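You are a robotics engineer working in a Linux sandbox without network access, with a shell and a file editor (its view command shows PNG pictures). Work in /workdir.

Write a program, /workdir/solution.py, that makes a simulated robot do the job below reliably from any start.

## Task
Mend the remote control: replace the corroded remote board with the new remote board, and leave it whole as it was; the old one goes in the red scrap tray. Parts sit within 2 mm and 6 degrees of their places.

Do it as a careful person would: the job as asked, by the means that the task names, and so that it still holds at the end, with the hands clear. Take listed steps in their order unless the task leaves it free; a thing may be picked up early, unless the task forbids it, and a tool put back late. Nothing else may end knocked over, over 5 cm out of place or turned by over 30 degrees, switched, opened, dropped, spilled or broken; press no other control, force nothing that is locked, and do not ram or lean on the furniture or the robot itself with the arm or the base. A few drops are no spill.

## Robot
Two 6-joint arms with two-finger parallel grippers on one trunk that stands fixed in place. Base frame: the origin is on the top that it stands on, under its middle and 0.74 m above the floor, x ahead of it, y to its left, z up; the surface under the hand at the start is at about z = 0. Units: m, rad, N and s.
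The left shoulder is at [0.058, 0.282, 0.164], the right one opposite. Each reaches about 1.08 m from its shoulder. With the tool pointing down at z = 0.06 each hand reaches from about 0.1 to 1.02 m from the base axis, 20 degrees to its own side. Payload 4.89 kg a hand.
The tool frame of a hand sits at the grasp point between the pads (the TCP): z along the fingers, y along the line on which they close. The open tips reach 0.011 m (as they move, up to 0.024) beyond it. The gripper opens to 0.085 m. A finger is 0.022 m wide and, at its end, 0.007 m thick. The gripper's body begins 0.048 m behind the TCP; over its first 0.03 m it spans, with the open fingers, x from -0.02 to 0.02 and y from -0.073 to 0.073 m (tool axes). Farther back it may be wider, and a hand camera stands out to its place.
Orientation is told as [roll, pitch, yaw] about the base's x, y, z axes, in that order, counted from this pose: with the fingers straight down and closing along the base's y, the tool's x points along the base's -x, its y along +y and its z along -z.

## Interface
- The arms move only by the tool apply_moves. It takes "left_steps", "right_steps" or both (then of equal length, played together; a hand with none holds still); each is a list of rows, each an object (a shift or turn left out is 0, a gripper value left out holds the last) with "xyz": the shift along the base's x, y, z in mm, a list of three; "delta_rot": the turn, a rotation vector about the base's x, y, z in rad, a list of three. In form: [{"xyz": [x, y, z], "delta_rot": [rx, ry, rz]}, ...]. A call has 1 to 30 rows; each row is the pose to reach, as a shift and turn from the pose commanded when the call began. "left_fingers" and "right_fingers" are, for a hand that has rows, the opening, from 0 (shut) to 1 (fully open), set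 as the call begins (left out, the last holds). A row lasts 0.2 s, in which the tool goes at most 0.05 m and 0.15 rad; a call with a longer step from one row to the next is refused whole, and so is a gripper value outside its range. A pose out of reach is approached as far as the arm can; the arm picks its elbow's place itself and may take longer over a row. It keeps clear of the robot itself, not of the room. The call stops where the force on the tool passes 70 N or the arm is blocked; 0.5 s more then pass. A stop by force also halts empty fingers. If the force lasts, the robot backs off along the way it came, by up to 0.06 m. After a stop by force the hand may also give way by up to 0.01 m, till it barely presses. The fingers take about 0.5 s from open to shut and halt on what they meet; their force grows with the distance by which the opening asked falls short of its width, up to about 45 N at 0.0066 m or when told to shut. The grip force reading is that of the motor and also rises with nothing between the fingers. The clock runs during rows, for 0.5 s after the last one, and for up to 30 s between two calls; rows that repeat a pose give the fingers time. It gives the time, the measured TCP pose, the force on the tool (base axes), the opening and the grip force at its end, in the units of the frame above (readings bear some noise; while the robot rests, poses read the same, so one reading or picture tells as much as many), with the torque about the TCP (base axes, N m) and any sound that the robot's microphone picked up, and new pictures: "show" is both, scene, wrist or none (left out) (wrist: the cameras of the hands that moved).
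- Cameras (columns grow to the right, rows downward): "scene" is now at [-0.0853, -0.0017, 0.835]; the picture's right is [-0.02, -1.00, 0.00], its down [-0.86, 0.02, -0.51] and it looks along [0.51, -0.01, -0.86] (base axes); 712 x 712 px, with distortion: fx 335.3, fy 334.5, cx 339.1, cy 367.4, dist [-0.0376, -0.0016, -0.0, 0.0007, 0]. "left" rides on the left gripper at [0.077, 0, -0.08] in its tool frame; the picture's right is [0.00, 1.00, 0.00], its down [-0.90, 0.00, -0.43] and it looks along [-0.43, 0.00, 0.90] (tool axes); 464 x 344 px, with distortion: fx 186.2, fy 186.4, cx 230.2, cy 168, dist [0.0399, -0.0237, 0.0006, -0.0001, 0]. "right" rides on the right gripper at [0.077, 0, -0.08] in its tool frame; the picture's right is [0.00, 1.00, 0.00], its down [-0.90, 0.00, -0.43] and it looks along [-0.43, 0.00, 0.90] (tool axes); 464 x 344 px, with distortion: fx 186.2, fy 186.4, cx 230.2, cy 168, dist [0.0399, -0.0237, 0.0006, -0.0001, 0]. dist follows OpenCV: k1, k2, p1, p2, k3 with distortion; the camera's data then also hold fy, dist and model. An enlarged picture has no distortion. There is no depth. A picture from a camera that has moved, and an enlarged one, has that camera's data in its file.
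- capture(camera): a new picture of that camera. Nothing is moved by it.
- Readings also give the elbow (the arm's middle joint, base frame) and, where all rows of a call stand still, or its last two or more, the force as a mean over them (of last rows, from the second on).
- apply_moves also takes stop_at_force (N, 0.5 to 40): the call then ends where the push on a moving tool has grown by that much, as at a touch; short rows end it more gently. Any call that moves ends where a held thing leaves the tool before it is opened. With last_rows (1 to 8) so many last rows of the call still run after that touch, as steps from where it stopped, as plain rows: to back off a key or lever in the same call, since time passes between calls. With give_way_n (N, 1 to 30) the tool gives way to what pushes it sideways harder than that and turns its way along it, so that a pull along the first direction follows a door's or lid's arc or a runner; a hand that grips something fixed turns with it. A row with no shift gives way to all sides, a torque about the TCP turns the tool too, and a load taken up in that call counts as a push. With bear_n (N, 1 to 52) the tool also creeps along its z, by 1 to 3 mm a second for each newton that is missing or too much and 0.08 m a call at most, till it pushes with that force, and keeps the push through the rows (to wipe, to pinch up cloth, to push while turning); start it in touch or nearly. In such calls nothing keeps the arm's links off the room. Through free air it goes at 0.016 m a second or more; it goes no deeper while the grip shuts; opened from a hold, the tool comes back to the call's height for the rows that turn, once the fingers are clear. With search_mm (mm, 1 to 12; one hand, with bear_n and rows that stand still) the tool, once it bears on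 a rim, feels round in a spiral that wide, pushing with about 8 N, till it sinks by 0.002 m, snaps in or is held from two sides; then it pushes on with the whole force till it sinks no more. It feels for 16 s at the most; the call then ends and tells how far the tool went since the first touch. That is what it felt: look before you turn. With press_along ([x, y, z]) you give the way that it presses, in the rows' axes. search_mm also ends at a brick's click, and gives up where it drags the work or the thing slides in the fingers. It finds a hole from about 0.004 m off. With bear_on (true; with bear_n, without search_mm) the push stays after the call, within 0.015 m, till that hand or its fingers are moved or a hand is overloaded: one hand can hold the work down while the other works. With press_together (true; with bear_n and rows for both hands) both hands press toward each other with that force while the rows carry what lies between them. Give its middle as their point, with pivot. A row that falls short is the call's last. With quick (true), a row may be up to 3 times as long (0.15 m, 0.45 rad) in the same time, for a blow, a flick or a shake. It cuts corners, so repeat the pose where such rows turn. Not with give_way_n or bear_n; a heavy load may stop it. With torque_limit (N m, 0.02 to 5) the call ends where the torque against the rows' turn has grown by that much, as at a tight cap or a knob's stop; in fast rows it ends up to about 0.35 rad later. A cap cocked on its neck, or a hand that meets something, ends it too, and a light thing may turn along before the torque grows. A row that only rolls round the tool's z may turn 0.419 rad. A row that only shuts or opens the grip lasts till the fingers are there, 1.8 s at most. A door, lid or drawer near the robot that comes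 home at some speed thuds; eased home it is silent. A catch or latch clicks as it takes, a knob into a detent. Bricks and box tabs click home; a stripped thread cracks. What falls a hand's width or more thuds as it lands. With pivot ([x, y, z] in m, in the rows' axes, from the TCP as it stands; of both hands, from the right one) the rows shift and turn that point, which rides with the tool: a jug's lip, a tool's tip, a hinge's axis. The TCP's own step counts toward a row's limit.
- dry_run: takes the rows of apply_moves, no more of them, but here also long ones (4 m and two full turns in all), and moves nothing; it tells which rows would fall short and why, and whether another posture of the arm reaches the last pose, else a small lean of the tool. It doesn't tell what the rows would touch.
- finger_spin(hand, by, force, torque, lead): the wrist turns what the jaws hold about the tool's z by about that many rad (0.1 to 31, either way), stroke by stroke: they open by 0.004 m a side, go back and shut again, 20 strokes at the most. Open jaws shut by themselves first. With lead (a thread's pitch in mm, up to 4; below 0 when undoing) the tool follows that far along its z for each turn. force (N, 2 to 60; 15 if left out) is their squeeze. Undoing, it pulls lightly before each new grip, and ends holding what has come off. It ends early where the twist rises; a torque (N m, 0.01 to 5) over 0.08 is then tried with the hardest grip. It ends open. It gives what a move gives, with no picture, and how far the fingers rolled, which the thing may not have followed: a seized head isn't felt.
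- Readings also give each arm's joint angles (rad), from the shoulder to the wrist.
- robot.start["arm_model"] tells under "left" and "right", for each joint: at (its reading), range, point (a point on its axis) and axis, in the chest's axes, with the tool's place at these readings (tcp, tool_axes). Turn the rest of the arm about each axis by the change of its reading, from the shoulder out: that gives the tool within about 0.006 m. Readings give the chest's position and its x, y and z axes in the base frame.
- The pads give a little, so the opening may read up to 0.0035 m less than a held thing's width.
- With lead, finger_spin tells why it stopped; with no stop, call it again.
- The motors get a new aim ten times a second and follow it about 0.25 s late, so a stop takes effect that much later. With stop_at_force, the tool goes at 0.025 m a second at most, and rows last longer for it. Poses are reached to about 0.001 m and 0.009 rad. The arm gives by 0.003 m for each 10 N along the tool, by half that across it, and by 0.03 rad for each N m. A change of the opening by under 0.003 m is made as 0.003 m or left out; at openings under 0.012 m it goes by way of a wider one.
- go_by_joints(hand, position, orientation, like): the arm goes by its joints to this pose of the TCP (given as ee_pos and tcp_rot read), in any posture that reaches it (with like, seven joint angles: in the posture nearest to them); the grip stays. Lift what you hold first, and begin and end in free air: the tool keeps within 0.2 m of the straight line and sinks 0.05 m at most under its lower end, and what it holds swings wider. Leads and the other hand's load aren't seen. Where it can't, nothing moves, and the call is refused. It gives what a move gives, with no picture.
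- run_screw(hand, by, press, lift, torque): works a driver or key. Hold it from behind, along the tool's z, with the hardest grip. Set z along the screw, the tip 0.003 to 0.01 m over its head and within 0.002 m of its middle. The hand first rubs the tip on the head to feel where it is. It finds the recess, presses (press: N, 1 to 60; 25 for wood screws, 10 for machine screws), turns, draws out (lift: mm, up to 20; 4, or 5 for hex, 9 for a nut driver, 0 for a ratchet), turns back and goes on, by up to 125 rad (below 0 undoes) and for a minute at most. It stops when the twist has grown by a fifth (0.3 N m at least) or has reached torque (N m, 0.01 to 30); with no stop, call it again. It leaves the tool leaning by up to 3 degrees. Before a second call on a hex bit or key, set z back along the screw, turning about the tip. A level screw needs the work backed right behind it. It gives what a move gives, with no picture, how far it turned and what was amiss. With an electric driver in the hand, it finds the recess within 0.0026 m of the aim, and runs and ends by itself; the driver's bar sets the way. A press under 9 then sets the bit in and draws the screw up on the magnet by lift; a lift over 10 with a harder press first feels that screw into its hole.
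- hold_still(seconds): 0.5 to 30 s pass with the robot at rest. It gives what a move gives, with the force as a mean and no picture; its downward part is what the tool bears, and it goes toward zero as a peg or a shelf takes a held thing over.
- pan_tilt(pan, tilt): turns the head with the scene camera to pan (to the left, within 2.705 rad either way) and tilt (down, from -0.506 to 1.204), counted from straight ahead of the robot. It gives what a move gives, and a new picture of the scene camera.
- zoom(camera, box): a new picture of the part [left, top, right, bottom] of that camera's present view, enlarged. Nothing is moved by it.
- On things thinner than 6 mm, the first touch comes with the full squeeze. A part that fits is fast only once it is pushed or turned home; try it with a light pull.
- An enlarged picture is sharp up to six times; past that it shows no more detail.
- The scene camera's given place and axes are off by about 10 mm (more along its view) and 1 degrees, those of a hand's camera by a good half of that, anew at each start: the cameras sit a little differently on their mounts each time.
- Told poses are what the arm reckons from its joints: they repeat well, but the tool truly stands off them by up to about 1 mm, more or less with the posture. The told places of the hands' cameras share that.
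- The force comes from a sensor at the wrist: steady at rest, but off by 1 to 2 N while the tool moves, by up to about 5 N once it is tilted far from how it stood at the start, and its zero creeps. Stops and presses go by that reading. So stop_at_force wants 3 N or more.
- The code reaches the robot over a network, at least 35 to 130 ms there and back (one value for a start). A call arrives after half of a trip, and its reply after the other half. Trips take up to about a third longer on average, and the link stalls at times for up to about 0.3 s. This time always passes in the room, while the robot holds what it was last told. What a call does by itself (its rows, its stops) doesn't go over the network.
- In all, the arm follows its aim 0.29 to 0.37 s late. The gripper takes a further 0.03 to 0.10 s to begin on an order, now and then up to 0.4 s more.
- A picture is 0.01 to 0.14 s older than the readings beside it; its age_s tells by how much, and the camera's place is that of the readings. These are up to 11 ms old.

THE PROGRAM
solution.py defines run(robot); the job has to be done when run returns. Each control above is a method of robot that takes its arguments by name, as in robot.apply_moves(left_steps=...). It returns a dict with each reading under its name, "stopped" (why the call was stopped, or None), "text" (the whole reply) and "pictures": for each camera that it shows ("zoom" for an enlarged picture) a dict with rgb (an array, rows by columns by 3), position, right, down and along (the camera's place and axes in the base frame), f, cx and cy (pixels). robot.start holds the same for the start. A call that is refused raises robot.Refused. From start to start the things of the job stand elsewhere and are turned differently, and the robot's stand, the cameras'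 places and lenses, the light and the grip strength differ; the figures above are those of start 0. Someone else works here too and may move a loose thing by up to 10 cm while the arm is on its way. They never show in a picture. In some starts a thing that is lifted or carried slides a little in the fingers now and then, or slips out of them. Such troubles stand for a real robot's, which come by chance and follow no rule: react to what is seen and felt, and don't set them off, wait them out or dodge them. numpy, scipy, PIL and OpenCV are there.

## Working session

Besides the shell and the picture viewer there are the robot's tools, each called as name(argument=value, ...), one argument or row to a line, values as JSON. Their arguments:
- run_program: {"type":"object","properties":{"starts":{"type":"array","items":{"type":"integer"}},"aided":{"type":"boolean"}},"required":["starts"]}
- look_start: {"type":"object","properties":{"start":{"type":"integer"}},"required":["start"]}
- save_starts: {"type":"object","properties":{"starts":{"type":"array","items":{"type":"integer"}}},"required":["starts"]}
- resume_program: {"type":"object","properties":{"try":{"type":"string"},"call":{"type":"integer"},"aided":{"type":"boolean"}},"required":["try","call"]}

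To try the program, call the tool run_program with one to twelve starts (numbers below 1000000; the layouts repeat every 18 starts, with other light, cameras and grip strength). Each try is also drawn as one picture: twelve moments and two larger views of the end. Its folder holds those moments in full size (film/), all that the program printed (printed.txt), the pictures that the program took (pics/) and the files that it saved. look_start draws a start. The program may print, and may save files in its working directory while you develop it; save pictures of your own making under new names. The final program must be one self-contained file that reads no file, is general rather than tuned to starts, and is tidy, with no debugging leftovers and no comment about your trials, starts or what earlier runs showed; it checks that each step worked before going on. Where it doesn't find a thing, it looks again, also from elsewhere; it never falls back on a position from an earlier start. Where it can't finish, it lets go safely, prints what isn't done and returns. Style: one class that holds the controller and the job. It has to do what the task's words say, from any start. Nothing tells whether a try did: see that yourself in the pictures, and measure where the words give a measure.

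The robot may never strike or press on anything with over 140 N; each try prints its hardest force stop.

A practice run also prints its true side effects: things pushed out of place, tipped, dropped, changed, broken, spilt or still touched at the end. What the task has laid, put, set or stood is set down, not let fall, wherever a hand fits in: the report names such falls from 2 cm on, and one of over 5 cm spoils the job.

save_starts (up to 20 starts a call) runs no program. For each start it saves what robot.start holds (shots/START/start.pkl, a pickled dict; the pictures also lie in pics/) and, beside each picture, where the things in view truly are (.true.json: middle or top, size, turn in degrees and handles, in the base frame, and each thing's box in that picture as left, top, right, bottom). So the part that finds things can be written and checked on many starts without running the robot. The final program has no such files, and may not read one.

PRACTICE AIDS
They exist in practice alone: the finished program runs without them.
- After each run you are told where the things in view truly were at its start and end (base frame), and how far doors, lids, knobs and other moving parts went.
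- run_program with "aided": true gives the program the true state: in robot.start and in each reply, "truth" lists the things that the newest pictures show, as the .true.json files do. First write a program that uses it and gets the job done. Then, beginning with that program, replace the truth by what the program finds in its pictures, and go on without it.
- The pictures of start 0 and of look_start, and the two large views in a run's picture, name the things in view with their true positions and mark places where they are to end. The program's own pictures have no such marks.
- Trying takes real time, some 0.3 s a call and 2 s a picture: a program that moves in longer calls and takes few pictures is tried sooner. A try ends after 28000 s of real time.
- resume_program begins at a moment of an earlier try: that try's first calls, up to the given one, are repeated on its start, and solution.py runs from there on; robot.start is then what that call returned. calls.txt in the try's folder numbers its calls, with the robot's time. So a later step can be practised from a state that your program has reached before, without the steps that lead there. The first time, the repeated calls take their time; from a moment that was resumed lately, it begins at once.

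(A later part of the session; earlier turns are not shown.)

```bash
cd /workdir && ls dev runs && wc dev/main.py && cat dev/main.py
```

```text
dev:
base.py
e1.py
e2.py
e3.py
e4.py
e5.py
e6.py
geo.pkl
geo.py
geo2.pkl
geo2.py
geo3.py
io_.py
main.py
rect.py
sheet.py
t_scene.py
vis.py

runs:
002_start1
003_start1
004_start1
005_start1
006_start8
007_start8
008_start8
009_start8
010_start8
  870  5004 43506 dev/main.py
"""Mend the remote control: change its corroded board for the new one.

One hand holds the remote by its battery end while the other pulls the face plate off. That other
hand then moves the keypad aside, puts the old board in the scrap tray, fits the new board, the
keypad and the face plate, and presses the plate till it snaps. Things are found by fitting models
of their edges to the pictures; the working hand's camera is calibrated first.

Poses are 4 x 4 matrices in the base frame. A thing's origin is the middle of its underside, its x
runs along its length and its z points up. The remote's origin lies midway between its two pins,
and its x points to the battery end.
"""
from types import SimpleNamespace

import cv2
import numpy as np
from numpy.linalg import inv, norm
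from scipy.optimize import least_squares
from scipy.spatial.transform import Rotation

MM = 0.001
FULL_OPENING = 0.0853
FINGERS_DOWN = np.diag([-1.0, 1.0, -1.0, 1.0])
WORK_ZONE = (0.08, 0.62, -0.45, 0.48)
JOB_BOARD_THICKNESS = 7 * MM
CARRY_HEIGHT = 41 * MM
LOOK_HEIGHT = 48 * MM

SIZE = {name: np.array(size) * MM for name, size in {
    "job board": (600, 240, 0), "scrap tray": (170, 85, 18), "rest": (100, 20, 8),
    "remote": (185, 50, 30), "body": (185, 50, 27), "face plate": (143, 50, 11.9),
    "keypad": (130, 38, 2), "old board": (130, 38, 1.6), "new board": (130, 38, 1.6)}.items()}
BODY_MIDDLE = 20 * MM
BATTERY_END = 92 * MM
TRAY_FLOOR = 4 * MM
# Height of each part's underside over the body's, when the part is in its place.
SEAT = {"face plate": 13 * MM, "keypad": 20 * MM, "old board": 18.4 * MM, "new board": 18.4 * MM}
# Height of the fingertips over a part's underside, and the opening asked for, when it is gripped.
GRIP = {"face plate": (3.5 * MM, 40 * MM), "keypad": (0.6 * MM, 33 * MM),
        "old board": (-2 * MM, 34 * MM), "new board": (-2 * MM, 34 * MM)}

# Weights of red, green and blue whose sum rises from the inside of an edge to its outside.
CUES = {"pale": (-1, 0, 0), "black": (0, 0, 1), "hole": (0.6, 0.4, 0), "laminate": (0, -1, 1),
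        "pad on green": (-0.8, 1, 0), "pad on brown": (1, 0, -0.8), "red": (-1, 1, 0),
        "green": (1, -1, 0), "blue": (1, 0, -1), "yellow": (-0.5, -0.5, 1)}
# How far a fit may stray from its guess: along and about the thing's x, y and z.
STANDING = np.array([0.02, 0.02, 0.0002, 0.0005, 0.0005, 0.1])
LOOSE = np.array([0.02, 0.02, 0.01, 0.03, 0.03, 0.1])
SAME_HEADING = np.array([0.005, 0.005, 0.0002, 0.0005, 0.0005, 0.002])


class RemoteMender:
    """The controller and the job. InterruptedError ends one attempt, RuntimeError the job."""

    def __init__(self, robot):
        self.robot = robot
        self.reply = robot.start
        self.sounds = []
        self.shapes = self.build_shapes()
        self.places = {}
        self.floor = JOB_BOARD_THICKNESS
        self.hand, self.helper = "left", "right"
        self.mount = np.eye(4)
        self.held, self.in_hand = None, None
        self.closed = True

    # ------------------------------------------------------------------ the job

    def mend(self):
        steps = [
            ("find the parts", self.survey),
            ("calibrate the hand's camera", self.calibrate),
            ("take the face plate off", lambda: self.set_aside("face plate")),
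            ("take the keypad out", lambda: self.set_aside("keypad")),
            ("put the old board in the scrap tray", self.scrap_old_board),
            ("fit the new board", lambda: self.fit_part("new board")),
            ("fit the keypad", lambda: self.fit_part("keypad")),
            ("fit the face plate", lambda: self.fit_part("face plate")),
            ("snap the face plate home", self.snap_shut)]
        for index, (what, step) in enumerate(steps):
            try:
                self.persist(what, step)
            except (RuntimeError, self.robot.Refused) as error:
                print(f"Stopped: {error}.")
                print("Not done:", "; ".join(what for what, _ in steps[index:]))
                break
        else:
            print("The remote is mended, and the old board is in the scrap tray.")
        self.withdraw()

    def persist(self, what, step):
        for _ in range(7):
            try:
                return step()
            except InterruptedError as upset:
                print(f"Trying again to {what}: {upset}.")
        raise RuntimeError(f"could not {what}")

    def survey(self):
        """Find everything from above, and give the work to the hand on the face plate's side."""
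        self.park("left")
        self.park("right")
        names = ["job board", "remote", "new board", "scrap tray"]
        for view in self.overviews():
            for name in names:
                if name not in self.places:
                    self.search(name, view)
            if "job board" in self.places and "rest 0" not in self.places:
                self.find_rests(view)
            if all(name in self.places for name in names):
                break
        else:
            raise RuntimeError("cannot see the " + ", ".join(set(names) - set(self.places)))
        if self.places["remote"][1, 0] > 0:
            self.hand, self.helper = "right", "left"
        for name in self.places:
            self.places[name] = self.facing(self.places[name], self.places["remote"])

    def set_aside(self, name):
        if name == "face plate" and self.closed:
            self.pull_face_plate()
        self.take(name)
        self.set_down(self.free_spot(name))
        self.locate(name)
        if self.distance_to("body", self.footprint(name)).min() < 0:
            raise InterruptedError(f"the {name} still lies on the remote")

    def pull_face_plate(self):
        """The plate is snapped to a loose body, so the other hand holds the battery end down."""
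        self.grasp("remote")
        remote = self.places["body"] = self.places["remote"]
        grip = self.tool(self.hand)
        lean = remote @ self.pose((BATTERY_END, 0, 14 * MM), (0, 0.4, 0))
        hold = self.tool_at(lean @ self.pose(turn=(0, 0, np.pi)), SIZE["body"][1])
        above = hold @ self.pose((0, 0, -0.09))
        try:
            self.move(self.helper, above, opening=0.066)
            self.move(self.helper, hold @ self.pose((0, 0, -0.025)))
            self.approach(self.helper, hold)
            if abs(self.set_fingers(self.helper, 0) - SIZE["body"][1]) > 4 * MM:
                raise InterruptedError("the battery end is not between the fingers")
            self.sounds.clear()
            for lift in np.arange(6, 25, 6) * MM:
                self.move(self.hand, self.raised(grip, lift), speed=0.008, check=False)
                if "pop" in self.sounds or self.lift_since(grip) > 15 * MM:
                    self.closed = False
                    self.rise()
                    break
        finally:
            if self.closed:
                self.move(self.hand, grip, speed=0.01, check=False)
                self.let_go()
            self.set_fingers(self.helper, 0.066)
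            self.move(self.helper, above, check=False)
            self.park(self.helper)
        if self.closed:
            raise InterruptedError("the face plate did not come off")
        del self.places["remote"]
        for name in ("face plate", "keypad", "old board"):
            self.places[name] = self.raised(remote, SEAT[name])

    def scrap_old_board(self):
        self.take("old board")
        self.locate("scrap tray")
        tray = self.facing(self.places["scrap tray"], self.pose(turn=(0, 0, -self.side() * 0.8)))
        self.places["old board"] = self.raised(tray, TRAY_FLOOR)
        self.set_down(self.raised(tray, TRAY_FLOOR))
        self.locate("old board")
        if self.distance_to("scrap tray", self.footprint("old board")).max() > -2 * MM:
            raise InterruptedError("the old board does not lie inside the tray")

    def fit_part(self, name):
        self.take(name)
        self.locate("body")
        seat = self.raised(self.places["body"], SEAT[name])
        if name != "keypad":
            self.in_hand = inv(self.tool(self.hand)) @ self.facing(self.held_pose(), seat)
        # Held short of its place, the part leaves the body's end in plain view right under the camera.
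        self.carry(seat @ self.pose((0.035, 0, CARRY_HEIGHT - SEAT[name])))
        view = self.look()
        if not self.refine("body", view, SAME_HEADING):
            raise InterruptedError("the remote is no longer where it was")
        seat = self.raised(self.places["body"], SEAT[name])
        self.carry(self.raised(seat, 17 * MM))
        self.look()
        for gap in (8.5 * MM, 4.5 * MM):
            self.approach(self.hand, self.tool_for(self.raised(seat, gap)))
        self.feel(self.hand, self.tool_for(self.raised(seat, -2.5 * MM)))
        slack = 3.2 * MM if name == "face plate" else 1.3 * MM
        if self.held_pose()[2, 3] - seat[2, 3] > slack:
            raise InterruptedError(f"the {name} stopped short of its seat")
        self.let_go()
        self.check_seated(name, slack)

    def check_seated(self, name, slack):
        view = self.locate(name)
        if not self.refine("body", view, STANDING):
            self.locate("body")
        seat = self.raised(self.places["body"], SEAT[name])
        part = self.places[name] if name == "keypad" else self.facing(self.places[name], seat)
        error = np.array([self.apply(part, end) - self.apply(seat, end) for end in self.corners(name)])
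        if norm(error[:, :2], axis=1).max() > 1.6 * MM or error[:, 2].max() > slack:
            raise InterruptedError(f"the {name} does not sit in its place")

    def snap_shut(self):
        """Press on the plate's margins, beside the keys, till it snaps and lies at its old height."""
        try:
            self.check_seated("face plate", 3.2 * MM)
        except InterruptedError:
            self.fit_part("face plate")
        self.sounds.clear()
        self.touch_face_plate(self.places["body"])
        for force in (32, 45):
            self.move(self.hand, self.tool(self.hand), settle=14, bear_n=force, check=False)
            if "snap" in self.sounds:
                break
        self.rise()
        if "snap" not in self.sounds:
            raise InterruptedError("the face plate did not snap")
        self.closed = True
        self.check_seated("face plate", 1.0 * MM)

    def withdraw(self):
        """Set down whatever is still held, and take both hands clear."""
        try:
            if self.held:
                self.feel(self.hand, self.raised(self.tool(self.hand), -0.08), speed=0.012)
                self.let_go()
            self.park(self.hand)
            self.park(self.helper)
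        except (InterruptedError, self.robot.Refused) as error:
            print(f"The hands could not be withdrawn: {error}.")

    # ------------------------------------------------------------------ handling parts

    def take(self, name):
        """End with the part in the hand at carrying height, and with its pose in the hand known."""
        if self.held is None:
            self.grasp(name)
        self.rise()
        self.look()

    def grasp(self, name):
        part = "face plate" if name == "remote" else name
        width = SIZE[part][1]
        tips, squeeze = GRIP[part]
        self.locate(name)
        base = SEAT[part] if name == "remote" else 0
        over = self.tool_at(self.raised(self.places[name], base + SIZE[part][2] + 5 * MM), width)
        self.travel(self.raised(over, 12 * MM), opening=width + 9 * MM)
        self.approach(self.hand, over)
        if not self.refine(name, self.look(), LOOSE):
            raise InterruptedError(f"the {name} is no longer where it was")
        place = self.raised(self.places[name], base)
        tips = max(tips, self.floor - place[2, 3] - 0.3 * MM)
        self.approach(self.hand, self.tool_at(self.raised(place, tips), width))
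        opening = self.set_fingers(self.hand, squeeze)
        if abs(opening - (squeeze if part == "keypad" else width)) > 2.5 * MM:
            self.let_go()
            raise InterruptedError(f"the fingers did not close on the {part}")
        self.held, self.in_hand = part, inv(self.tool(self.hand)) @ place

    def set_down(self, place):
        place = self.facing(place, self.held_pose()) if self.held == "keypad" else place
        self.carry(self.raised(place, 24 * MM))
        self.look()
        self.approach(self.hand, self.tool_for(self.raised(place, 6 * MM)), precise=False)
        self.feel(self.hand, self.tool_for(self.raised(place, -3 * MM)))
        self.let_go()

    def let_go(self):
        name = self.held
        if name:
            self.places[name] = self.held_pose()
        self.held = None
        width = SIZE[name][1] if name else self.opening(self.hand)
        self.set_fingers(self.hand, width + 8 * MM)
        self.rise()

    def lose_part(self):
        name = self.held
        place = self.level(self.held_pose())
        place[2, 3] = self.floor
        self.places[name], self.held = place, None
        raise InterruptedError(f"the {name} is not in the fingers")

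    def free_spot(self, name):
        """A place near the remote with room for the part and the fingers, on a rest if one is free."""
        rests = [key for key in self.places if key.startswith("rest")]
        board, body = self.places["job board"], self.places["body"]
        height = SIZE["rest"][2] if name == "keypad" else 0
        spots = [(self.places[key] @ self.pose((x, 0, height)), key)
                 for key in rests for x in (0, -8 * MM, 8 * MM, -14 * MM, 14 * MM)]
        spots += [(board @ self.pose((x, y, 0)), None)
                  for x in np.arange(-0.22, 0.221, 0.02) for y in np.arange(-0.09, 0.091, 0.015)]
        outline = self.grid(*SIZE[name][:2])
        fingers = self.grid(0.03, SIZE[name][1] + 0.03)

        def cost(spot):
            place, rest = spot
            points = self.apply(place, np.vstack([outline, fingers]))
            others = set(self.places) - {"job board", name, rest}
            room = min(self.distance_to(other, points).min() for other in others)
            margin = -self.distance_to("job board", self.apply(place, outline)).max()
            tight = max(0, 12 * MM - room) + max(0, 6 * MM - margin)
            shift = norm((place - self.places[rest])[:2, 3]) if rest else 0.1
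            return 100 * tight + 5 * shift + norm((place - body)[:2, 3])

        place, rest = min(spots, key=cost)
        if rest:
            on_rest = inv(self.places[rest]) @ place
            self.locate(rest)
            place = self.places[rest] @ on_rest
        return self.facing(place, self.held_pose())

    def touch_face_plate(self, remote):
< truncated lines 348-624 >
...nd(place)
        self.places.update({f"rest {index}": place for index, place in enumerate(rests)})

    def track(self, name, view, freedom=None):
        """Find a thing within a few centimetres of where it is thought to be."""
        if freedom is None:
            freedom = LOOSE if name in GRIP else STANDING
        guess = self.level(self.places[name])
        own = [guess[2, 3]] if name in GRIP or freedom is LOOSE else [self.floor]
        for z in own + self.heights(name):
            guess[2, 3] = z
            found = self.find(self.shapes[self.kind(name)], guess, view, (0.03, 0.03),
                              np.arange(-3, 4) * 0.025, freedom)
            if self.accept(name, found, 0.6):
                return True
        return False

    def refine(self, name, view, freedom):
        """Measure a thing afresh that should not have moved; fails if it has."""
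        known = self.places[name]
        found = self.find(self.shapes[name], known, view, (0.018, 0.004), [0], freedom)
        return bool(found) and norm((found[0][0] - known)[:3, 3]) < 3 * MM and self.accept(name, found, 0.6)

    def accept(self, name, found, needed):
        place, quality = max(found, key=lambda hit: hit[1], default=(None, 0))
        if quality < needed:
            return False
        if name in self.places and name not in ("remote", "body", "keypad"):
            place = self.facing(place, self.places[name])
        self.places[name] = place
        return True

    # ------------------------------------------------------------------ fitting edges to pictures

    @staticmethod
    def view_of(picture, mount=np.eye(4)):
        told = np.eye(4)
        axes = np.column_stack([picture["right"], picture["down"], picture["along"]])
        told[:3, :3], told[:3, 3] = Rotation.from_matrix(axes).as_matrix(), picture["position"]
        return SimpleNamespace(
            told=told, pose=told @ mount, boxes=[], dist=picture.get("dist", np.zeros(5)),
            focal=np.array([picture["f"], picture.get("fy", picture["f"])]),
            centre=np.array([picture["cx"], picture["cy"]]),
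            image=cv2.GaussianBlur(picture["rgb"].astype(np.float32), (0, 0), 0.7))

    @staticmethod
    def project(view, points, camera=None):
        camera = view.pose if camera is None else camera
        local = (points - camera[:3, 3]) @ camera[:3, :3]
        x, y = (local[..., i] / np.maximum(local[..., 2], MM) for i in (0, 1))
        k1, k2, p1, p2, k3 = view.dist
        r2 = np.minimum(x * x + y * y, 3.0)
        gain = 1 + r2 * (k1 + r2 * (k2 + r2 * k3))
        bent = np.stack([x * gain + 2 * p1 * x * y + p2 * (r2 + 2 * x * x),
                         y * gain + 2 * p2 * x * y + p1 * (r2 + 2 * y * y)], -1)
        return bent * view.focal + view.centre

    @staticmethod
    def sample(image, pixels):
        return cv2.remap(image, pixels.astype(np.float32), None, cv2.INTER_LINEAR,
                         borderMode=cv2.BORDER_REPLICATE)

    def visible(self, view, points, pixels):
        """Which points lie in the picture and behind neither the gripper nor its load."""
        seen = ((pixels > 3) & (pixels < np.array(view.image.shape[1::-1]) - 4)).all(-1)
        for frame, low, high in view.boxes:
            eye = self.apply(inv(frame), view.pose[:3, 3])
            ray = self.apply(inv(frame), points) - eye + 1e-9
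            a, b = (low - eye) / ray, (high - eye) / ray
            enter, leave = np.minimum(a, b).max(-1), np.maximum(a, b).min(-1)
            seen &= (enter > leave) | (enter > 1) | (leave < 0)
        return seen

    def silhouette(self, shape, place, view):
        """Of the levels of each edge sample, the one that lies outermost as the camera sees it."""
        eye = self.apply(inv(place), view.pose[:3, 3])
        outward = np.cross(np.cross((0, 0, 1), shape.normals), shape.points[:, 0] - eye)
        outward *= np.sign((outward * shape.normals).sum(1))[:, None]
        level = np.einsum("nkj,nj->nk", shape.points, outward).argmax(1)
        return shape.points[np.arange(len(level)), level]

    def match(self, shape, place, view, reach):
        """For each edge sample, the likeliest edge in the picture within so many pixels across it."""
        points = self.silhouette(shape, place, view)
        pixels, along, out = (self.project(view, self.apply(place, points + 1e-4 * step))
                              for step in (0, np.cross((0, 0, 1), shape.normals), shape.normals))
        along = (along - pixels) / (norm(along - pixels, axis=1, keepdims=True) + 1e-12)
        across = along[:, ::-1] * (1, -1)
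        across *= np.sign((across * (out - pixels)).sum(1))[:, None]
        steps = np.arange(-reach - 1.5, reach + 1.6, 0.5)
        line = pixels[:, None] + across[:, None] * steps[:, None]
        colours = np.mean([self.sample(view.image, line + k * along[:, None]) for k in (-1, 0, 1)], 0)
        profile = np.einsum("nsj,nj->ns", colours, shape.cues)
        slope = profile[:, 4:] - profile[:, :-4]
        before, here, after, steps = slope[:, :-2], slope[:, 1:-1], slope[:, 2:], steps[3:-3]
        contrast = here / (colours[:, 3:-3].max(2) + 12)
        merit = np.minimum(contrast, 0.6) * np.exp(-0.5 * (steps / (0.8 * reach)) ** 2)
        merit *= (here >= before) & (here > after) & (contrast > 0.07)
        best = np.arange(len(points)), merit.argmax(1)
        offset = steps[best[1]] + 0.25 * ((before - after) / np.minimum(before - 2 * here + after, -1e-6))[best]
        seen = self.visible(view, self.apply(place, points), pixels)
        hit = seen & (merit[best] > 0)
        return SimpleNamespace(
            points=points[hit], across=across[hit], pixels=(pixels + across * offset[:, None])[hit],
            weights=np.minimum(contrast[best] / 0.25, 1)[hit], seen=seen, close=hit & (np.abs(offset) < 1))

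    def misfit(self, found, place, view, camera=None):
        pixels = self.project(view, self.apply(place, found.points), camera)
        return ((pixels - found.pixels) * found.across).sum(1)

    def fit(self, shape, guess, view, freedom):
        """Pull a model on to the picture's edges. Gives its pose and the share of edges that agree."""
        place = guess
        for reach in (6, 4, 3, 2, 2, 2):
            found = self.match(shape, place, view, reach)
            for _ in range(3):
                error = self.misfit(found, place, view)
                slopes = np.array([(self.misfit(found, self.nudged(place, step), view) - error) / 1e-5
                                   for step in np.eye(6) * 1e-5])
                weighted = slopes * found.weights / (1 + (4 * error / reach) ** 2) ** 2
                strayed = self.vector(inv(guess) @ place)
                place = self.nudged(place, -np.linalg.solve(
                    weighted @ slopes.T + np.diag(freedom ** -2), weighted @ error + strayed / freedom ** 2))
        found = self.match(shape, place, view, 2)
        shares = [found.close[group].sum() / max(found.seen[group].sum(), 0.25 * group.sum())
                  for group in (shape.outer, ~shape.outer) if group.any()]
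        return place, 0.5 * (min(shares) + np.mean(shares))

    def find(self, shape, around, view, span, turns, freedom, cell=MM, count=3):
        """Slide and turn a model in the plane of a pose, and fit it where it agrees best."""
        height = shape.points[:, 0, 2].mean()
        margin = int(norm(shape.points[..., :2], axis=-1).max() / cell * 1.25) + 2
        nx, ny = (int(half / cell) for half in span)
        x, y = np.meshgrid(*(np.arange(-n - margin, n + margin + 1) * cell for n in (nx, ny)))
        plane = self.apply(around, np.dstack([x, y, np.full_like(x, height)]))
        pixels = self.project(view, plane)
        flat = cv2.GaussianBlur(self.sample(view.image, pixels), (0, 0), 0.8)
        slopes = np.array(np.gradient(flat, axis=(1, 0))) / (flat.max(2, keepdims=True) + 12)
        slopes *= self.visible(view, plane, pixels)[..., None]
        fields = {}
        for cue in map(tuple, np.unique(shape.cues, axis=0)):
            slope = slopes @ np.float32(cue)
            fields[cue] = slope / np.sqrt((slope ** 2).sum(0) + 0.04 ** 2)
        eye = self.apply(inv(around), view.pose[:3, 3])
        some = np.linspace(0, len(shape.cues) - 1, min(len(shape.cues), 130)).astype(int)
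        best = np.full((2 * ny + 1, 2 * nx + 1), -np.inf, np.float32)
        best_turn = np.zeros_like(best)
        for turn in turns:
            turned = self.pose(turn=(0, 0, turn))
            rays = self.apply(turned, self.silhouette(shape, around @ turned, view)[some]) - eye
            cells = (eye + rays * (height - eye[2]) / rays[:, 2:])[:, :2] / cell + margin
            cells = np.clip(np.round(cells).astype(int), 0, 2 * margin)
            normals = np.float32(self.apply(turned, shape.normals[some]))
            score = np.zeros_like(best)
            for (i, j), normal, cue in zip(cells, normals, shape.cues[some]):
                window = fields[tuple(cue)][:, j:j + 2 * ny + 1, i:i + 2 * nx + 1]
                score += normal[0] * window[0] + normal[1] * window[1]
            best_turn[score > best] = turn
            best = np.maximum(best, score)
        peaks = np.argwhere(best >= cv2.dilate(best, np.ones((7, 7))))
        peaks = peaks[np.argsort(-best[tuple(peaks.T)])][:count]
        guesses = [around @ self.pose(((i - nx) * cell, (j - ny) * cell, 0), (0, 0, best_turn[j, i]))
                   for j, i in peaks]
        return sorted((self.fit(shape, guess, view, freedom) for guess in guesses), key=lambda hit: -hit[1])

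    # ------------------------------------------------------------------ models of the things (mm)

    @staticmethod
    def contour(cue, size, levels, counts, radius=0.0, centre=(0, 0), outer=True):
        """Edge samples round a rounded rectangle, at levels given as (height, inset).

        counts tells how many lie on each end, on each side and on each corner.
        """
        half = np.array(size) / 2 - radius
        samples = []
        for quarter in range(4):
            angle = quarter * np.pi / 2
            normal = np.array([np.cos(angle), np.sin(angle)])
            out, along = normal * half, normal[::-1] * (-1, 1) * half
            count = counts[quarter % 2]
            samples += [(out + along * ((2 * k + 1) / count - 1), normal) for k in range(count)]
            arc = [angle + (k + 0.5) / counts[2] * np.pi / 2 for k in range(counts[2])]
            samples += [(out + along, np.array([np.cos(a), np.sin(a)])) for a in arc]
        return [([(*(centre + point + normal * (radius - inset)), z) for z, inset in (levels * 4)[:4]],
                 (*normal, 0), CUES[cue], outer) for point, normal in samples]

    def build_shapes(self):
        contour = self.contour
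        grid = [(14.5 * i, 12.5 * j) for i in range(-3, 4) for j in (-1, 0, 1)]

        def pattern(cue, size, z):
            return [s for centre in grid for s in contour(cue, size, [(z, 0)], (2, 2, 0), 0, centre, False)]

        def pin_holes(z):
            return [s for x in (-57.5, 57.5)
                    for s in contour("hole", (3.6, 3.6), [(z, 0)], (0, 0, 2), 1.8, (x, 0), False)]

        def keys(low, top):
            colours = {"red": grid[2], "green": grid[-3], "yellow": grid[-2], "blue": grid[-1]}
            return [s for cue, centre in colours.items() for s in contour(
                cue, (6.7, 6.4), [(top - 2, 0), (low, 0), (top, 2)], (2, 2, 0), 1.5, centre, False)]

        def rim(z):
            return contour("pale", (142.8, 50), [(z + 11.9, 0), (z, 0)], (12, 40, 3), 5.6)

        board = contour("laminate", (130, 38), [(1.6, 0)], (12, 36, 0), 2)
        shell = contour("black", (184.6, 50), [(13, 0), (1.2, 0), (0, 1.2)], (16, 55, 3), 6.3, (20, 0))
        cover = contour("black", (39.3, 50), [(22.5, 0), (25.6, 1.3), (27, 4.5), (1.2, 0)], (10, 8, 2), 6.3, (92.6, 0))
        shell = [s for s in shell if s[0][0][0] < 60]
        cover = [s for s in cover if s[0][0][0] > 82]
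        shapes = {
            "job board": contour("blue", (600, 240), [(0, 0)], (20, 45, 0), 12),
            "scrap tray": contour("red", (170, 85), [(17.5, 0), (0, 2)], (14, 28, 3), 8),
            "rest": contour("black", (100, 20), [(7, 0), (8, 1), (1, 0)], (8, 24, 0), 1.5),
            "body": shell + cover,
            "remote": rim(13) + cover + keys(24.9, 30),
            "face plate": rim(0) + pattern("hole", (8.7, 8), 11.9),
            "keypad": contour("pale", (130, 38.1), [(2, 0), (0, 0)], (12, 36, 0), 1.5) + pin_holes(2) + keys(2, 10),
            "old board": board + pattern("pad on brown", (8.15, 7.45), 1.7),
            "new board": board + pattern("pad on green", (8.15, 7.45), 1.7)}
        for name, samples in shapes.items():
            points, normals, cues, outer = map(np.array, zip(*samples))
            shapes[name] = SimpleNamespace(points=points * MM, normals=normals, cues=cues, outer=outer)
        return shapes

    # ------------------------------------------------------------------ geometry

    @staticmethod
    def kind(name):
        return "rest" if name.startswith("rest") else name

    @staticmethod
    def pose(shift=(0, 0, 0), turn=(0, 0, 0)):
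        matrix = np.eye(4)
        matrix[:3, :3], matrix[:3, 3] = Rotation.from_rotvec(turn).as_matrix(), shift
        return matrix

    @staticmethod
    def vector(place):
        return np.r_[place[:3, 3], Rotation.from_matrix(place[:3, :3]).as_rotvec()]

    @staticmethod
    def apply(place, points):
        return np.asarray(points) @ place[:3, :3].T + place[:3, 3]

    def nudged(self, place, step):
        return place @ self.pose(step[:3], step[3:])

    def raised(self, place, height):
        return self.pose((0, 0, height)) @ place

    def level(self, place):
        return self.pose(place[:3, 3], (0, 0, np.arctan2(place[1, 0], place[0, 0])))

    def facing(self, place, other):
        """A symmetric thing's pose, turned half round if it then points more nearly like another."""
        return place if place[:3, 0] @ other[:3, 0] >= 0 else place @ self.pose(turn=(0, 0, np.pi))

    @staticmethod
    def corners(name):
        return np.array([SIZE[name] * (x, y, 0) for x in (-0.5, 0.5) for y in (-0.5, 0.5)])

    @staticmethod
    def grid(length, width):
        return np.array([(x * length, y * width, 0) for x in np.linspace(-0.5, 0.5, 15)
                         for y in np.linspace(-0.5, 0.5, 7)])

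    def footprint(self, name):
        return self.apply(self.places[name], self.grid(*SIZE[name][:2]))

    def distance_to(self, name, points):
        """How far points lie outside a thing's outline, seen from above; below 0 inside it."""
        middle = (BODY_MIDDLE if name in ("remote", "body") else 0, 0)
        local = self.apply(inv(self.level(self.places[name])), points)[:, :2] - middle
        return (np.abs(local) - SIZE[self.kind(name)][:2] / 2).max(1)


def run(robot):
    RemoteMender(robot).mend()
```

```bash
cd /workdir && sed -n 285,590p dev/main.py
```

```text
    def free_spot(self, name):
        """A place near the remote with room for the part and the fingers, on a rest if one is free."""
        rests = [key for key in self.places if key.startswith("rest")]
        board, body = self.places["job board"], self.places["body"]
        height = SIZE["rest"][2] if name == "keypad" else 0
        spots = [(self.places[key] @ self.pose((x, 0, height)), key)
                 for key in rests for x in (0, -8 * MM, 8 * MM, -14 * MM, 14 * MM)]
        spots += [(board @ self.pose((x, y, 0)), None)
                  for x in np.arange(-0.22, 0.221, 0.02) for y in np.arange(-0.09, 0.091, 0.015)]
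        outline = self.grid(*SIZE[name][:2])
        fingers = self.grid(0.03, SIZE[name][1] + 0.03)

        def cost(spot):
            place, rest = spot
            points = self.apply(place, np.vstack([outline, fingers]))
            others = set(self.places) - {"job board", name, rest}
            room = min(self.distance_to(other, points).min() for other in others)
            margin = -self.distance_to("job board", self.apply(place, outline)).max()
            tight = max(0, 12 * MM - room) + max(0, 6 * MM - margin)
            shift = norm((place - self.places[rest])[:2, 3]) if rest else 0.1
            return 100 * tight + 5 * shift + norm((place - body)[:2, 3])

        place, rest = min(spots, key=cost)
        if rest:
            on_rest = inv(self.places[rest]) @ place
            self.locate(rest)
            place = self.places[rest] @ on_rest
        return self.facing(place, self.held_pose())

    def touch_face_plate(self, remote):
        """Rest the fingertips on the plate's margins, and tell their height."""
        opening = SIZE["keypad"][1]
        top = self.raised(remote, SEAT["face plate"] + SIZE["face plate"][2])
        self.travel(self.tool_at(self.raised(top, 16 * MM), opening), opening=opening)
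        self.approach(self.hand, self.tool_at(self.raised(top, 9 * MM), opening))
        if not self.feel(self.hand, self.tool_at(self.raised(top, -15 * MM), opening)):
            raise InterruptedError("the fingers did not meet the face plate")
        return self.tool(self.hand)[2, 3] - self.tip_reach(self.opening(self.hand))

    # ------------------------------------------------------------------ moving

    def side(self):
        return 1 if self.hand == "left" else -1

    def tool(self, hand):
        turn = Rotation.from_euler("xyz", self.reply[f"{hand}_tcp_rot"]).as_rotvec()
        return self.pose(self.reply[f"{hand}_ee_pos"], turn) @ FINGERS_DOWN

    def opening(self, hand):
        return self.reply[f"{hand}_gripper_width"]

    def held_pose(self):
        return self.tool(self.hand) @ self.in_hand

    def lift_since(self, start):
        return self.tool(self.hand)[2, 3] - start[2, 3]

    @staticmethod
    def tip_reach(opening):
        """How far the fingertips stand out past the TCP; they swing on links as they close."""
        return np.sqrt(0.057 ** 2 - (opening / 2 - 0.006) ** 2) - 0.033

    def tool_at(self, place, opening):
        """The tool pose that has the fingertips at a place, closing along its y."""
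        return place @ self.pose((0, 0, self.tip_reach(opening))) @ FINGERS_DOWN

    def tool_for(self, place):
        """The tool pose that brings the held part to a place."""
        return place @ inv(self.in_hand)

    def move(self, hand, goal, speed=0.18, settle=1, opening=None, check=True, **options):
        """Go straight to a pose; tells why the move stopped, if it did."""
        start = self.tool(hand)
        shift = goal[:3, 3] - start[:3, 3]
        turn = Rotation.from_matrix(goal[:3, :3] @ start[:3, :3].T).as_rotvec()
        count = int(max(norm(shift) / (0.2 * speed), norm(turn) / 0.12)) + 1
        done = np.r_[np.arange(count + 1) / count, np.ones(settle)]
        if opening is not None:
            options[f"{hand}_fingers"] = float(np.clip(opening / FULL_OPENING, 0, 1))
        for first in range(0, len(done) - 1, 30):
            options[f"{hand}_steps"] = [
                {"xyz": (shift * part / MM).tolist(), "delta_rot": (turn * part).tolist()}
                for part in done[first + 1:first + 31] - done[first]]
            self.reply = self.robot.apply_moves(**options)
            self.sounds += [word.strip(",.;") for line in self.reply["text"].splitlines()
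                            if line.startswith("heard") for word in line.split()[1:]]
            if self.reply["stopped"]:
                break
        if check and self.reply["stopped"]:
            raise InterruptedError(self.reply["stopped"])
        return self.reply["stopped"]

    def set_fingers(self, hand, opening):
        self.move(hand, self.tool(hand), settle=3, opening=opening, check=False)
        return self.opening(hand)

    def feel(self, hand, goal, speed=0.004):
        """Creep toward a pose; tells whether something was touched on the way."""
        return bool(self.move(hand, goal, speed, stop_at_force=4, check=False))

    def approach(self, hand, goal, precise=True):
        """Go slowly to a pose close to things, then take out what the arm fell short by."""
        self.move(hand, goal, speed=0.015, stop_at_force=7)
        for _ in range(3 if precise else 0):
            error = self.vector(inv(goal) @ self.tool(hand))
            if np.abs(error[:3]).max() < 0.25 * MM and np.abs(error[3:]).max() < 0.004:
                break
            self.move(hand, goal)

    def lowest_point(self, tool):
        points = [self.apply(tool, (0, 0, self.tip_reach(0)))]
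        if self.held:
            points += list(self.apply(tool @ self.in_hand, self.corners(self.held)))
        return min(point[2] for point in points)

    def clear(self, tool):
        """The tool pose, raised if need be till the fingers and their load pass over everything."""
        return self.raised(tool, max(0, self.floor + CARRY_HEIGHT - 3 * MM - self.lowest_point(tool)))

    def rise(self):
        for _ in range(3):
            tool = self.tool(self.hand)
            if self.clear(tool)[2, 3] - tool[2, 3] < 2 * MM:
                break
            self.move(self.hand, self.clear(tool), speed=0.04, settle=0, check=False)

    def travel(self, goal, opening=None):
        self.rise()
        above = self.clear(goal)
        self.move(self.hand, above, opening=opening)
        if above[2, 3] - goal[2, 3] > 2 * MM:
            self.move(self.hand, goal, speed=0.025, stop_at_force=7)

    def carry(self, place):
        self.travel(self.tool_for(place))

    def park(self, hand):
        """Take a hand up and out to its own side, clear of the work and of the head's view."""
        goal = self.pose((0.5, 0.42 if hand == "left" else -0.45, 0.34)) @ FINGERS_DOWN
        tool = self.tool(hand)
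        if tool[2, 3] < 0.32:
            self.move(hand, self.raised(tool, min(0.34 - tool[2, 3], 0.15)), settle=0)
        self.move(hand, goal, speed=0.22)

    # ------------------------------------------------------------------ looking

    def calibrate(self):
        """Work out how the camera sits on the hand from views of the new board, then feel the height."""
        self.mount = np.eye(4)
        self.locate("new board")
        board, sights = self.level(self.places["new board"]), []
        for x, y, z, turn in ((30, 0, 45, 0), (20, 45, 65, 0.5), (-5, 35, 45, 1.5), (30, -50, 50, 0)):
            place = board @ self.pose(np.array([x, y * self.side(), z]) * MM, (0, 0, turn * self.side()))
            self.travel(self.tool_at(place, FULL_OPENING))
            view = self.look()
            if not self.track("new board", view):
                raise InterruptedError("the new board is no longer where it was")
            sights.append((view, self.match(self.shapes["new board"], self.places["new board"], view, 2)))

        def mount(x):
            along_tool = inv(view.told)[:3, :3] @ view.tool[:3, :3]
            return self.pose(along_tool @ (x[0], x[1], 0), x[2:5])

        def misfit(x):
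            return np.concatenate([
                self.misfit(found, self.nudged(board, x[5:]), seen, seen.told @ mount(x))
                for seen, found in sights])

        best = least_squares(misfit, np.zeros(11), loss="soft_l1", f_scale=0.3, x_scale=0.001)
        if np.percentile(np.abs(best.fun), 80) > 0.6:
            raise InterruptedError("the views of the new board disagree")
        self.mount = mount(best.x)
        self.places["new board"] = self.nudged(board, best.x[5:])
        self.measure_height()
        self.settle_survey()

    def measure_height(self):
        self.locate("remote", LOOSE)
        seen = self.places["remote"][2, 3]
        top = self.touch_face_plate(self.level(self.places["remote"]))
        self.rise()
        self.floor = top - SEAT["face plate"] - SIZE["face plate"][2]
        view = self.look()
        self.mount = inv(view.told) @ self.raised(view.pose, self.floor - seen)
        for name in ("remote", "new board"):
            self.places[name] = self.raised(self.places[name], self.floor - seen)
        if not self.refine("remote", self.remounted(view), LOOSE):
            raise InterruptedError("the remote is no longer where it was")

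    def remounted(self, view):
        view.pose = view.told @ self.mount
        return view

    def settle_survey(self):
        """The head's camera is off by a centimetre or so: move what it found by its error at the remote."""
        shift = (self.places["remote"] - self.first_sight)[:2, 3]
        for name, place in self.places.items():
            if name not in ("remote", "new board"):
                place[2, 3] = self.floor
                if norm(shift) < 0.03:
                    place[:2, 3] += shift

    def look(self):
        """A picture from the working hand; a held part's pose in the hand is measured anew in it."""
        self.reply = self.robot.capture(camera=self.hand)
        view = self.view_of(self.reply["pictures"][self.hand], self.mount)
        view.tool, opening = self.tool(self.hand), self.opening(self.hand)
        half, tip = opening / 2, self.tip_reach(opening)
        for side in (np.array([1, 1, 1]), np.array([1, -1, 1])):
            view.boxes += [(view.tool, side * low, side * high) for low, high in (
                ((-0.012, half - 0.001, tip - 0.04), (0.012, half + 0.009, tip + 0.001)),
                ((-0.014, half, tip - 0.06), (0.014, half + 0.027, tip - 0.024)),
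                ((-0.02, 0.7 * half, -0.075), (0.02, 0.073, tip - 0.04)))]
        view.boxes.append((view.tool, (-0.038, -0.04, -0.075), (0.025, 0.04, -0.046)))
        if self.held:
            self.measure_hold(view)
            corner = SIZE[self.held] * (0.5, 0.5, 1) + (MM, MM, 0)
            view.boxes.append((self.held_pose(), corner * (-1, -1, 0), corner))
        return view

    def measure_hold(self, view):
        shape, guess = self.shapes[self.held], self.held_pose()
        if self.held == "keypad":
            squash = min(1, self.opening(self.hand) / SIZE["keypad"][1])
            shape = SimpleNamespace(**{**vars(shape), "points": shape.points * (1, squash, 1)})
        elif self.opening(self.hand) < SIZE[self.held][1] - 2.5 * MM:
            self.lose_part()
        pivot = np.diag([1.0, 1.0, 1.0, 1.0])
        pivot[:3, 3] = view.tool[:3, 3]
        for pitch in (0, 0.1, -0.1, 0.2, -0.2, 0.35, -0.35):
            tipped = guess @ self.pose(turn=(0, pitch, 0))
            for place, quality in self.find(shape, tipped, view, (0.025, 0.002), [0], LOOSE):
                if quality > 0.6 and abs(self.apply(inv(view.tool), place[:3, 3])[1]) < 2 * MM:
                    self.in_hand = inv(view.tool) @ place
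                    return
        self.lose_part()

    def locate(self, name, freedom=None):
        """Find a thing with the hand's camera; if it has gone, search for it first. Gives the view."""
        for attempt in range(3):
            place = self.level(self.places[name])
            place[2, 3] = self.floor
            if self.held:
                beside = 0.085 if name == "scrap tray" else 0.06
                aim = self.facing(place, self.held_pose())
                toward = np.sign(self.apply(inv(aim), (0.33, 0.0, 0.0))[1]) or 1
                self.carry(aim @ self.pose((0.035, beside * toward, CARRY_HEIGHT)))
            else:
                aim = place if name in ("remote", "body") else self.facing(place, self.heading())
                height = LOOK_HEIGHT + 0.03 * attempt + (0.02 if self.mount[0, 3] == 0 else 0)
                self.travel(self.tool_at(aim @ self.pose((0.025, 0, height)), FULL_OPENING), FULL_OPENING)
            view = self.look()
            if self.track(name, view, freedom):
                return view
            if not self.search(name, view, self.places[name]):
                self.search_from_above(name)
        raise RuntimeError(f"cannot find the {name}")

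    def heading(self):
        return self.pose(turn=(0, 0, -self.side() * 1.2))

    def search_from_above(self, name):
        self.park(self.hand)
        if not any(self.search(name, view) for view in self.overviews()):
            raise RuntimeError(f"cannot find the {name}")

    def overviews(self):
        """Enlarged pictures of the work zone from the head, turned a little further for each."""
        x0, x1, y0, y1 = WORK_ZONE
        for pan in (0.0, 0.25, -0.25):
            self.reply = self.robot.pan_tilt(pan=pan, tilt=1.1)
            whole = self.view_of(self.reply["pictures"]["scene"])
            pixels = self.project(whole, np.array([(x, y, 0) for x in (x0, x1) for y in (y0, y1)]))
            box = np.clip(np.r_[pixels.min(0), pixels.max(0)], 0, min(whole.image.shape[:2]))
            yield self.view_of(self.robot.zoom(camera="scene", box=box.astype(int).tolist())["pictures"]["zoom"])

    def heights(self, name):
        """The heights at which a thing may lie."""
        levels = (0, SIZE["rest"][2], SEAT["new board"]) if name in GRIP else (0,)
        return [self.floor + level for level in levels]

    def search(self, name, view, near=None):
        """Look for a thing in any position, around a place or in the whole work zone."""
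        x0, x1, y0, y1 = WORK_ZONE
        middle, span = ((x0 + x1) / 2, (y0 + y1) / 2), ((x1 - x0) / 2, (y1 - y0) / 2)
        if near is not None:
            middle, span = near[:2, 3], (0.13, 0.13)
        kind = self.kind(name)
        cell = 5 * MM if kind == "job board" else 2 * MM
        full = 2 * np.pi if kind in ("remote", "body", "keypad") else np.pi
        turns = np.arange(0, full, 4 * cell / SIZE[kind][0])
        heights = self.heights(name) if near is not None else [np.mean(self.heights(name))]
        found = [hit for z in heights
                 for hit in self.find(self.shapes[kind], self.pose((*middle, z)), view, span, turns, LOOSE, cell, 6)]
        if not self.accept(name, found, 0.5):
            return False
        if name == "remote" and not hasattr(self, "first_sight"):
            self.first_sight = self.places[name]
        return True

    def find_rests(self, view):
        board = self.places["job board"]
        found = self.find(self.shapes["rest"], board, view, SIZE["job board"][:2] / 2, [0], LOOSE, 1.5 * MM, 8)
        rests = []
        for place, quality in found:
```

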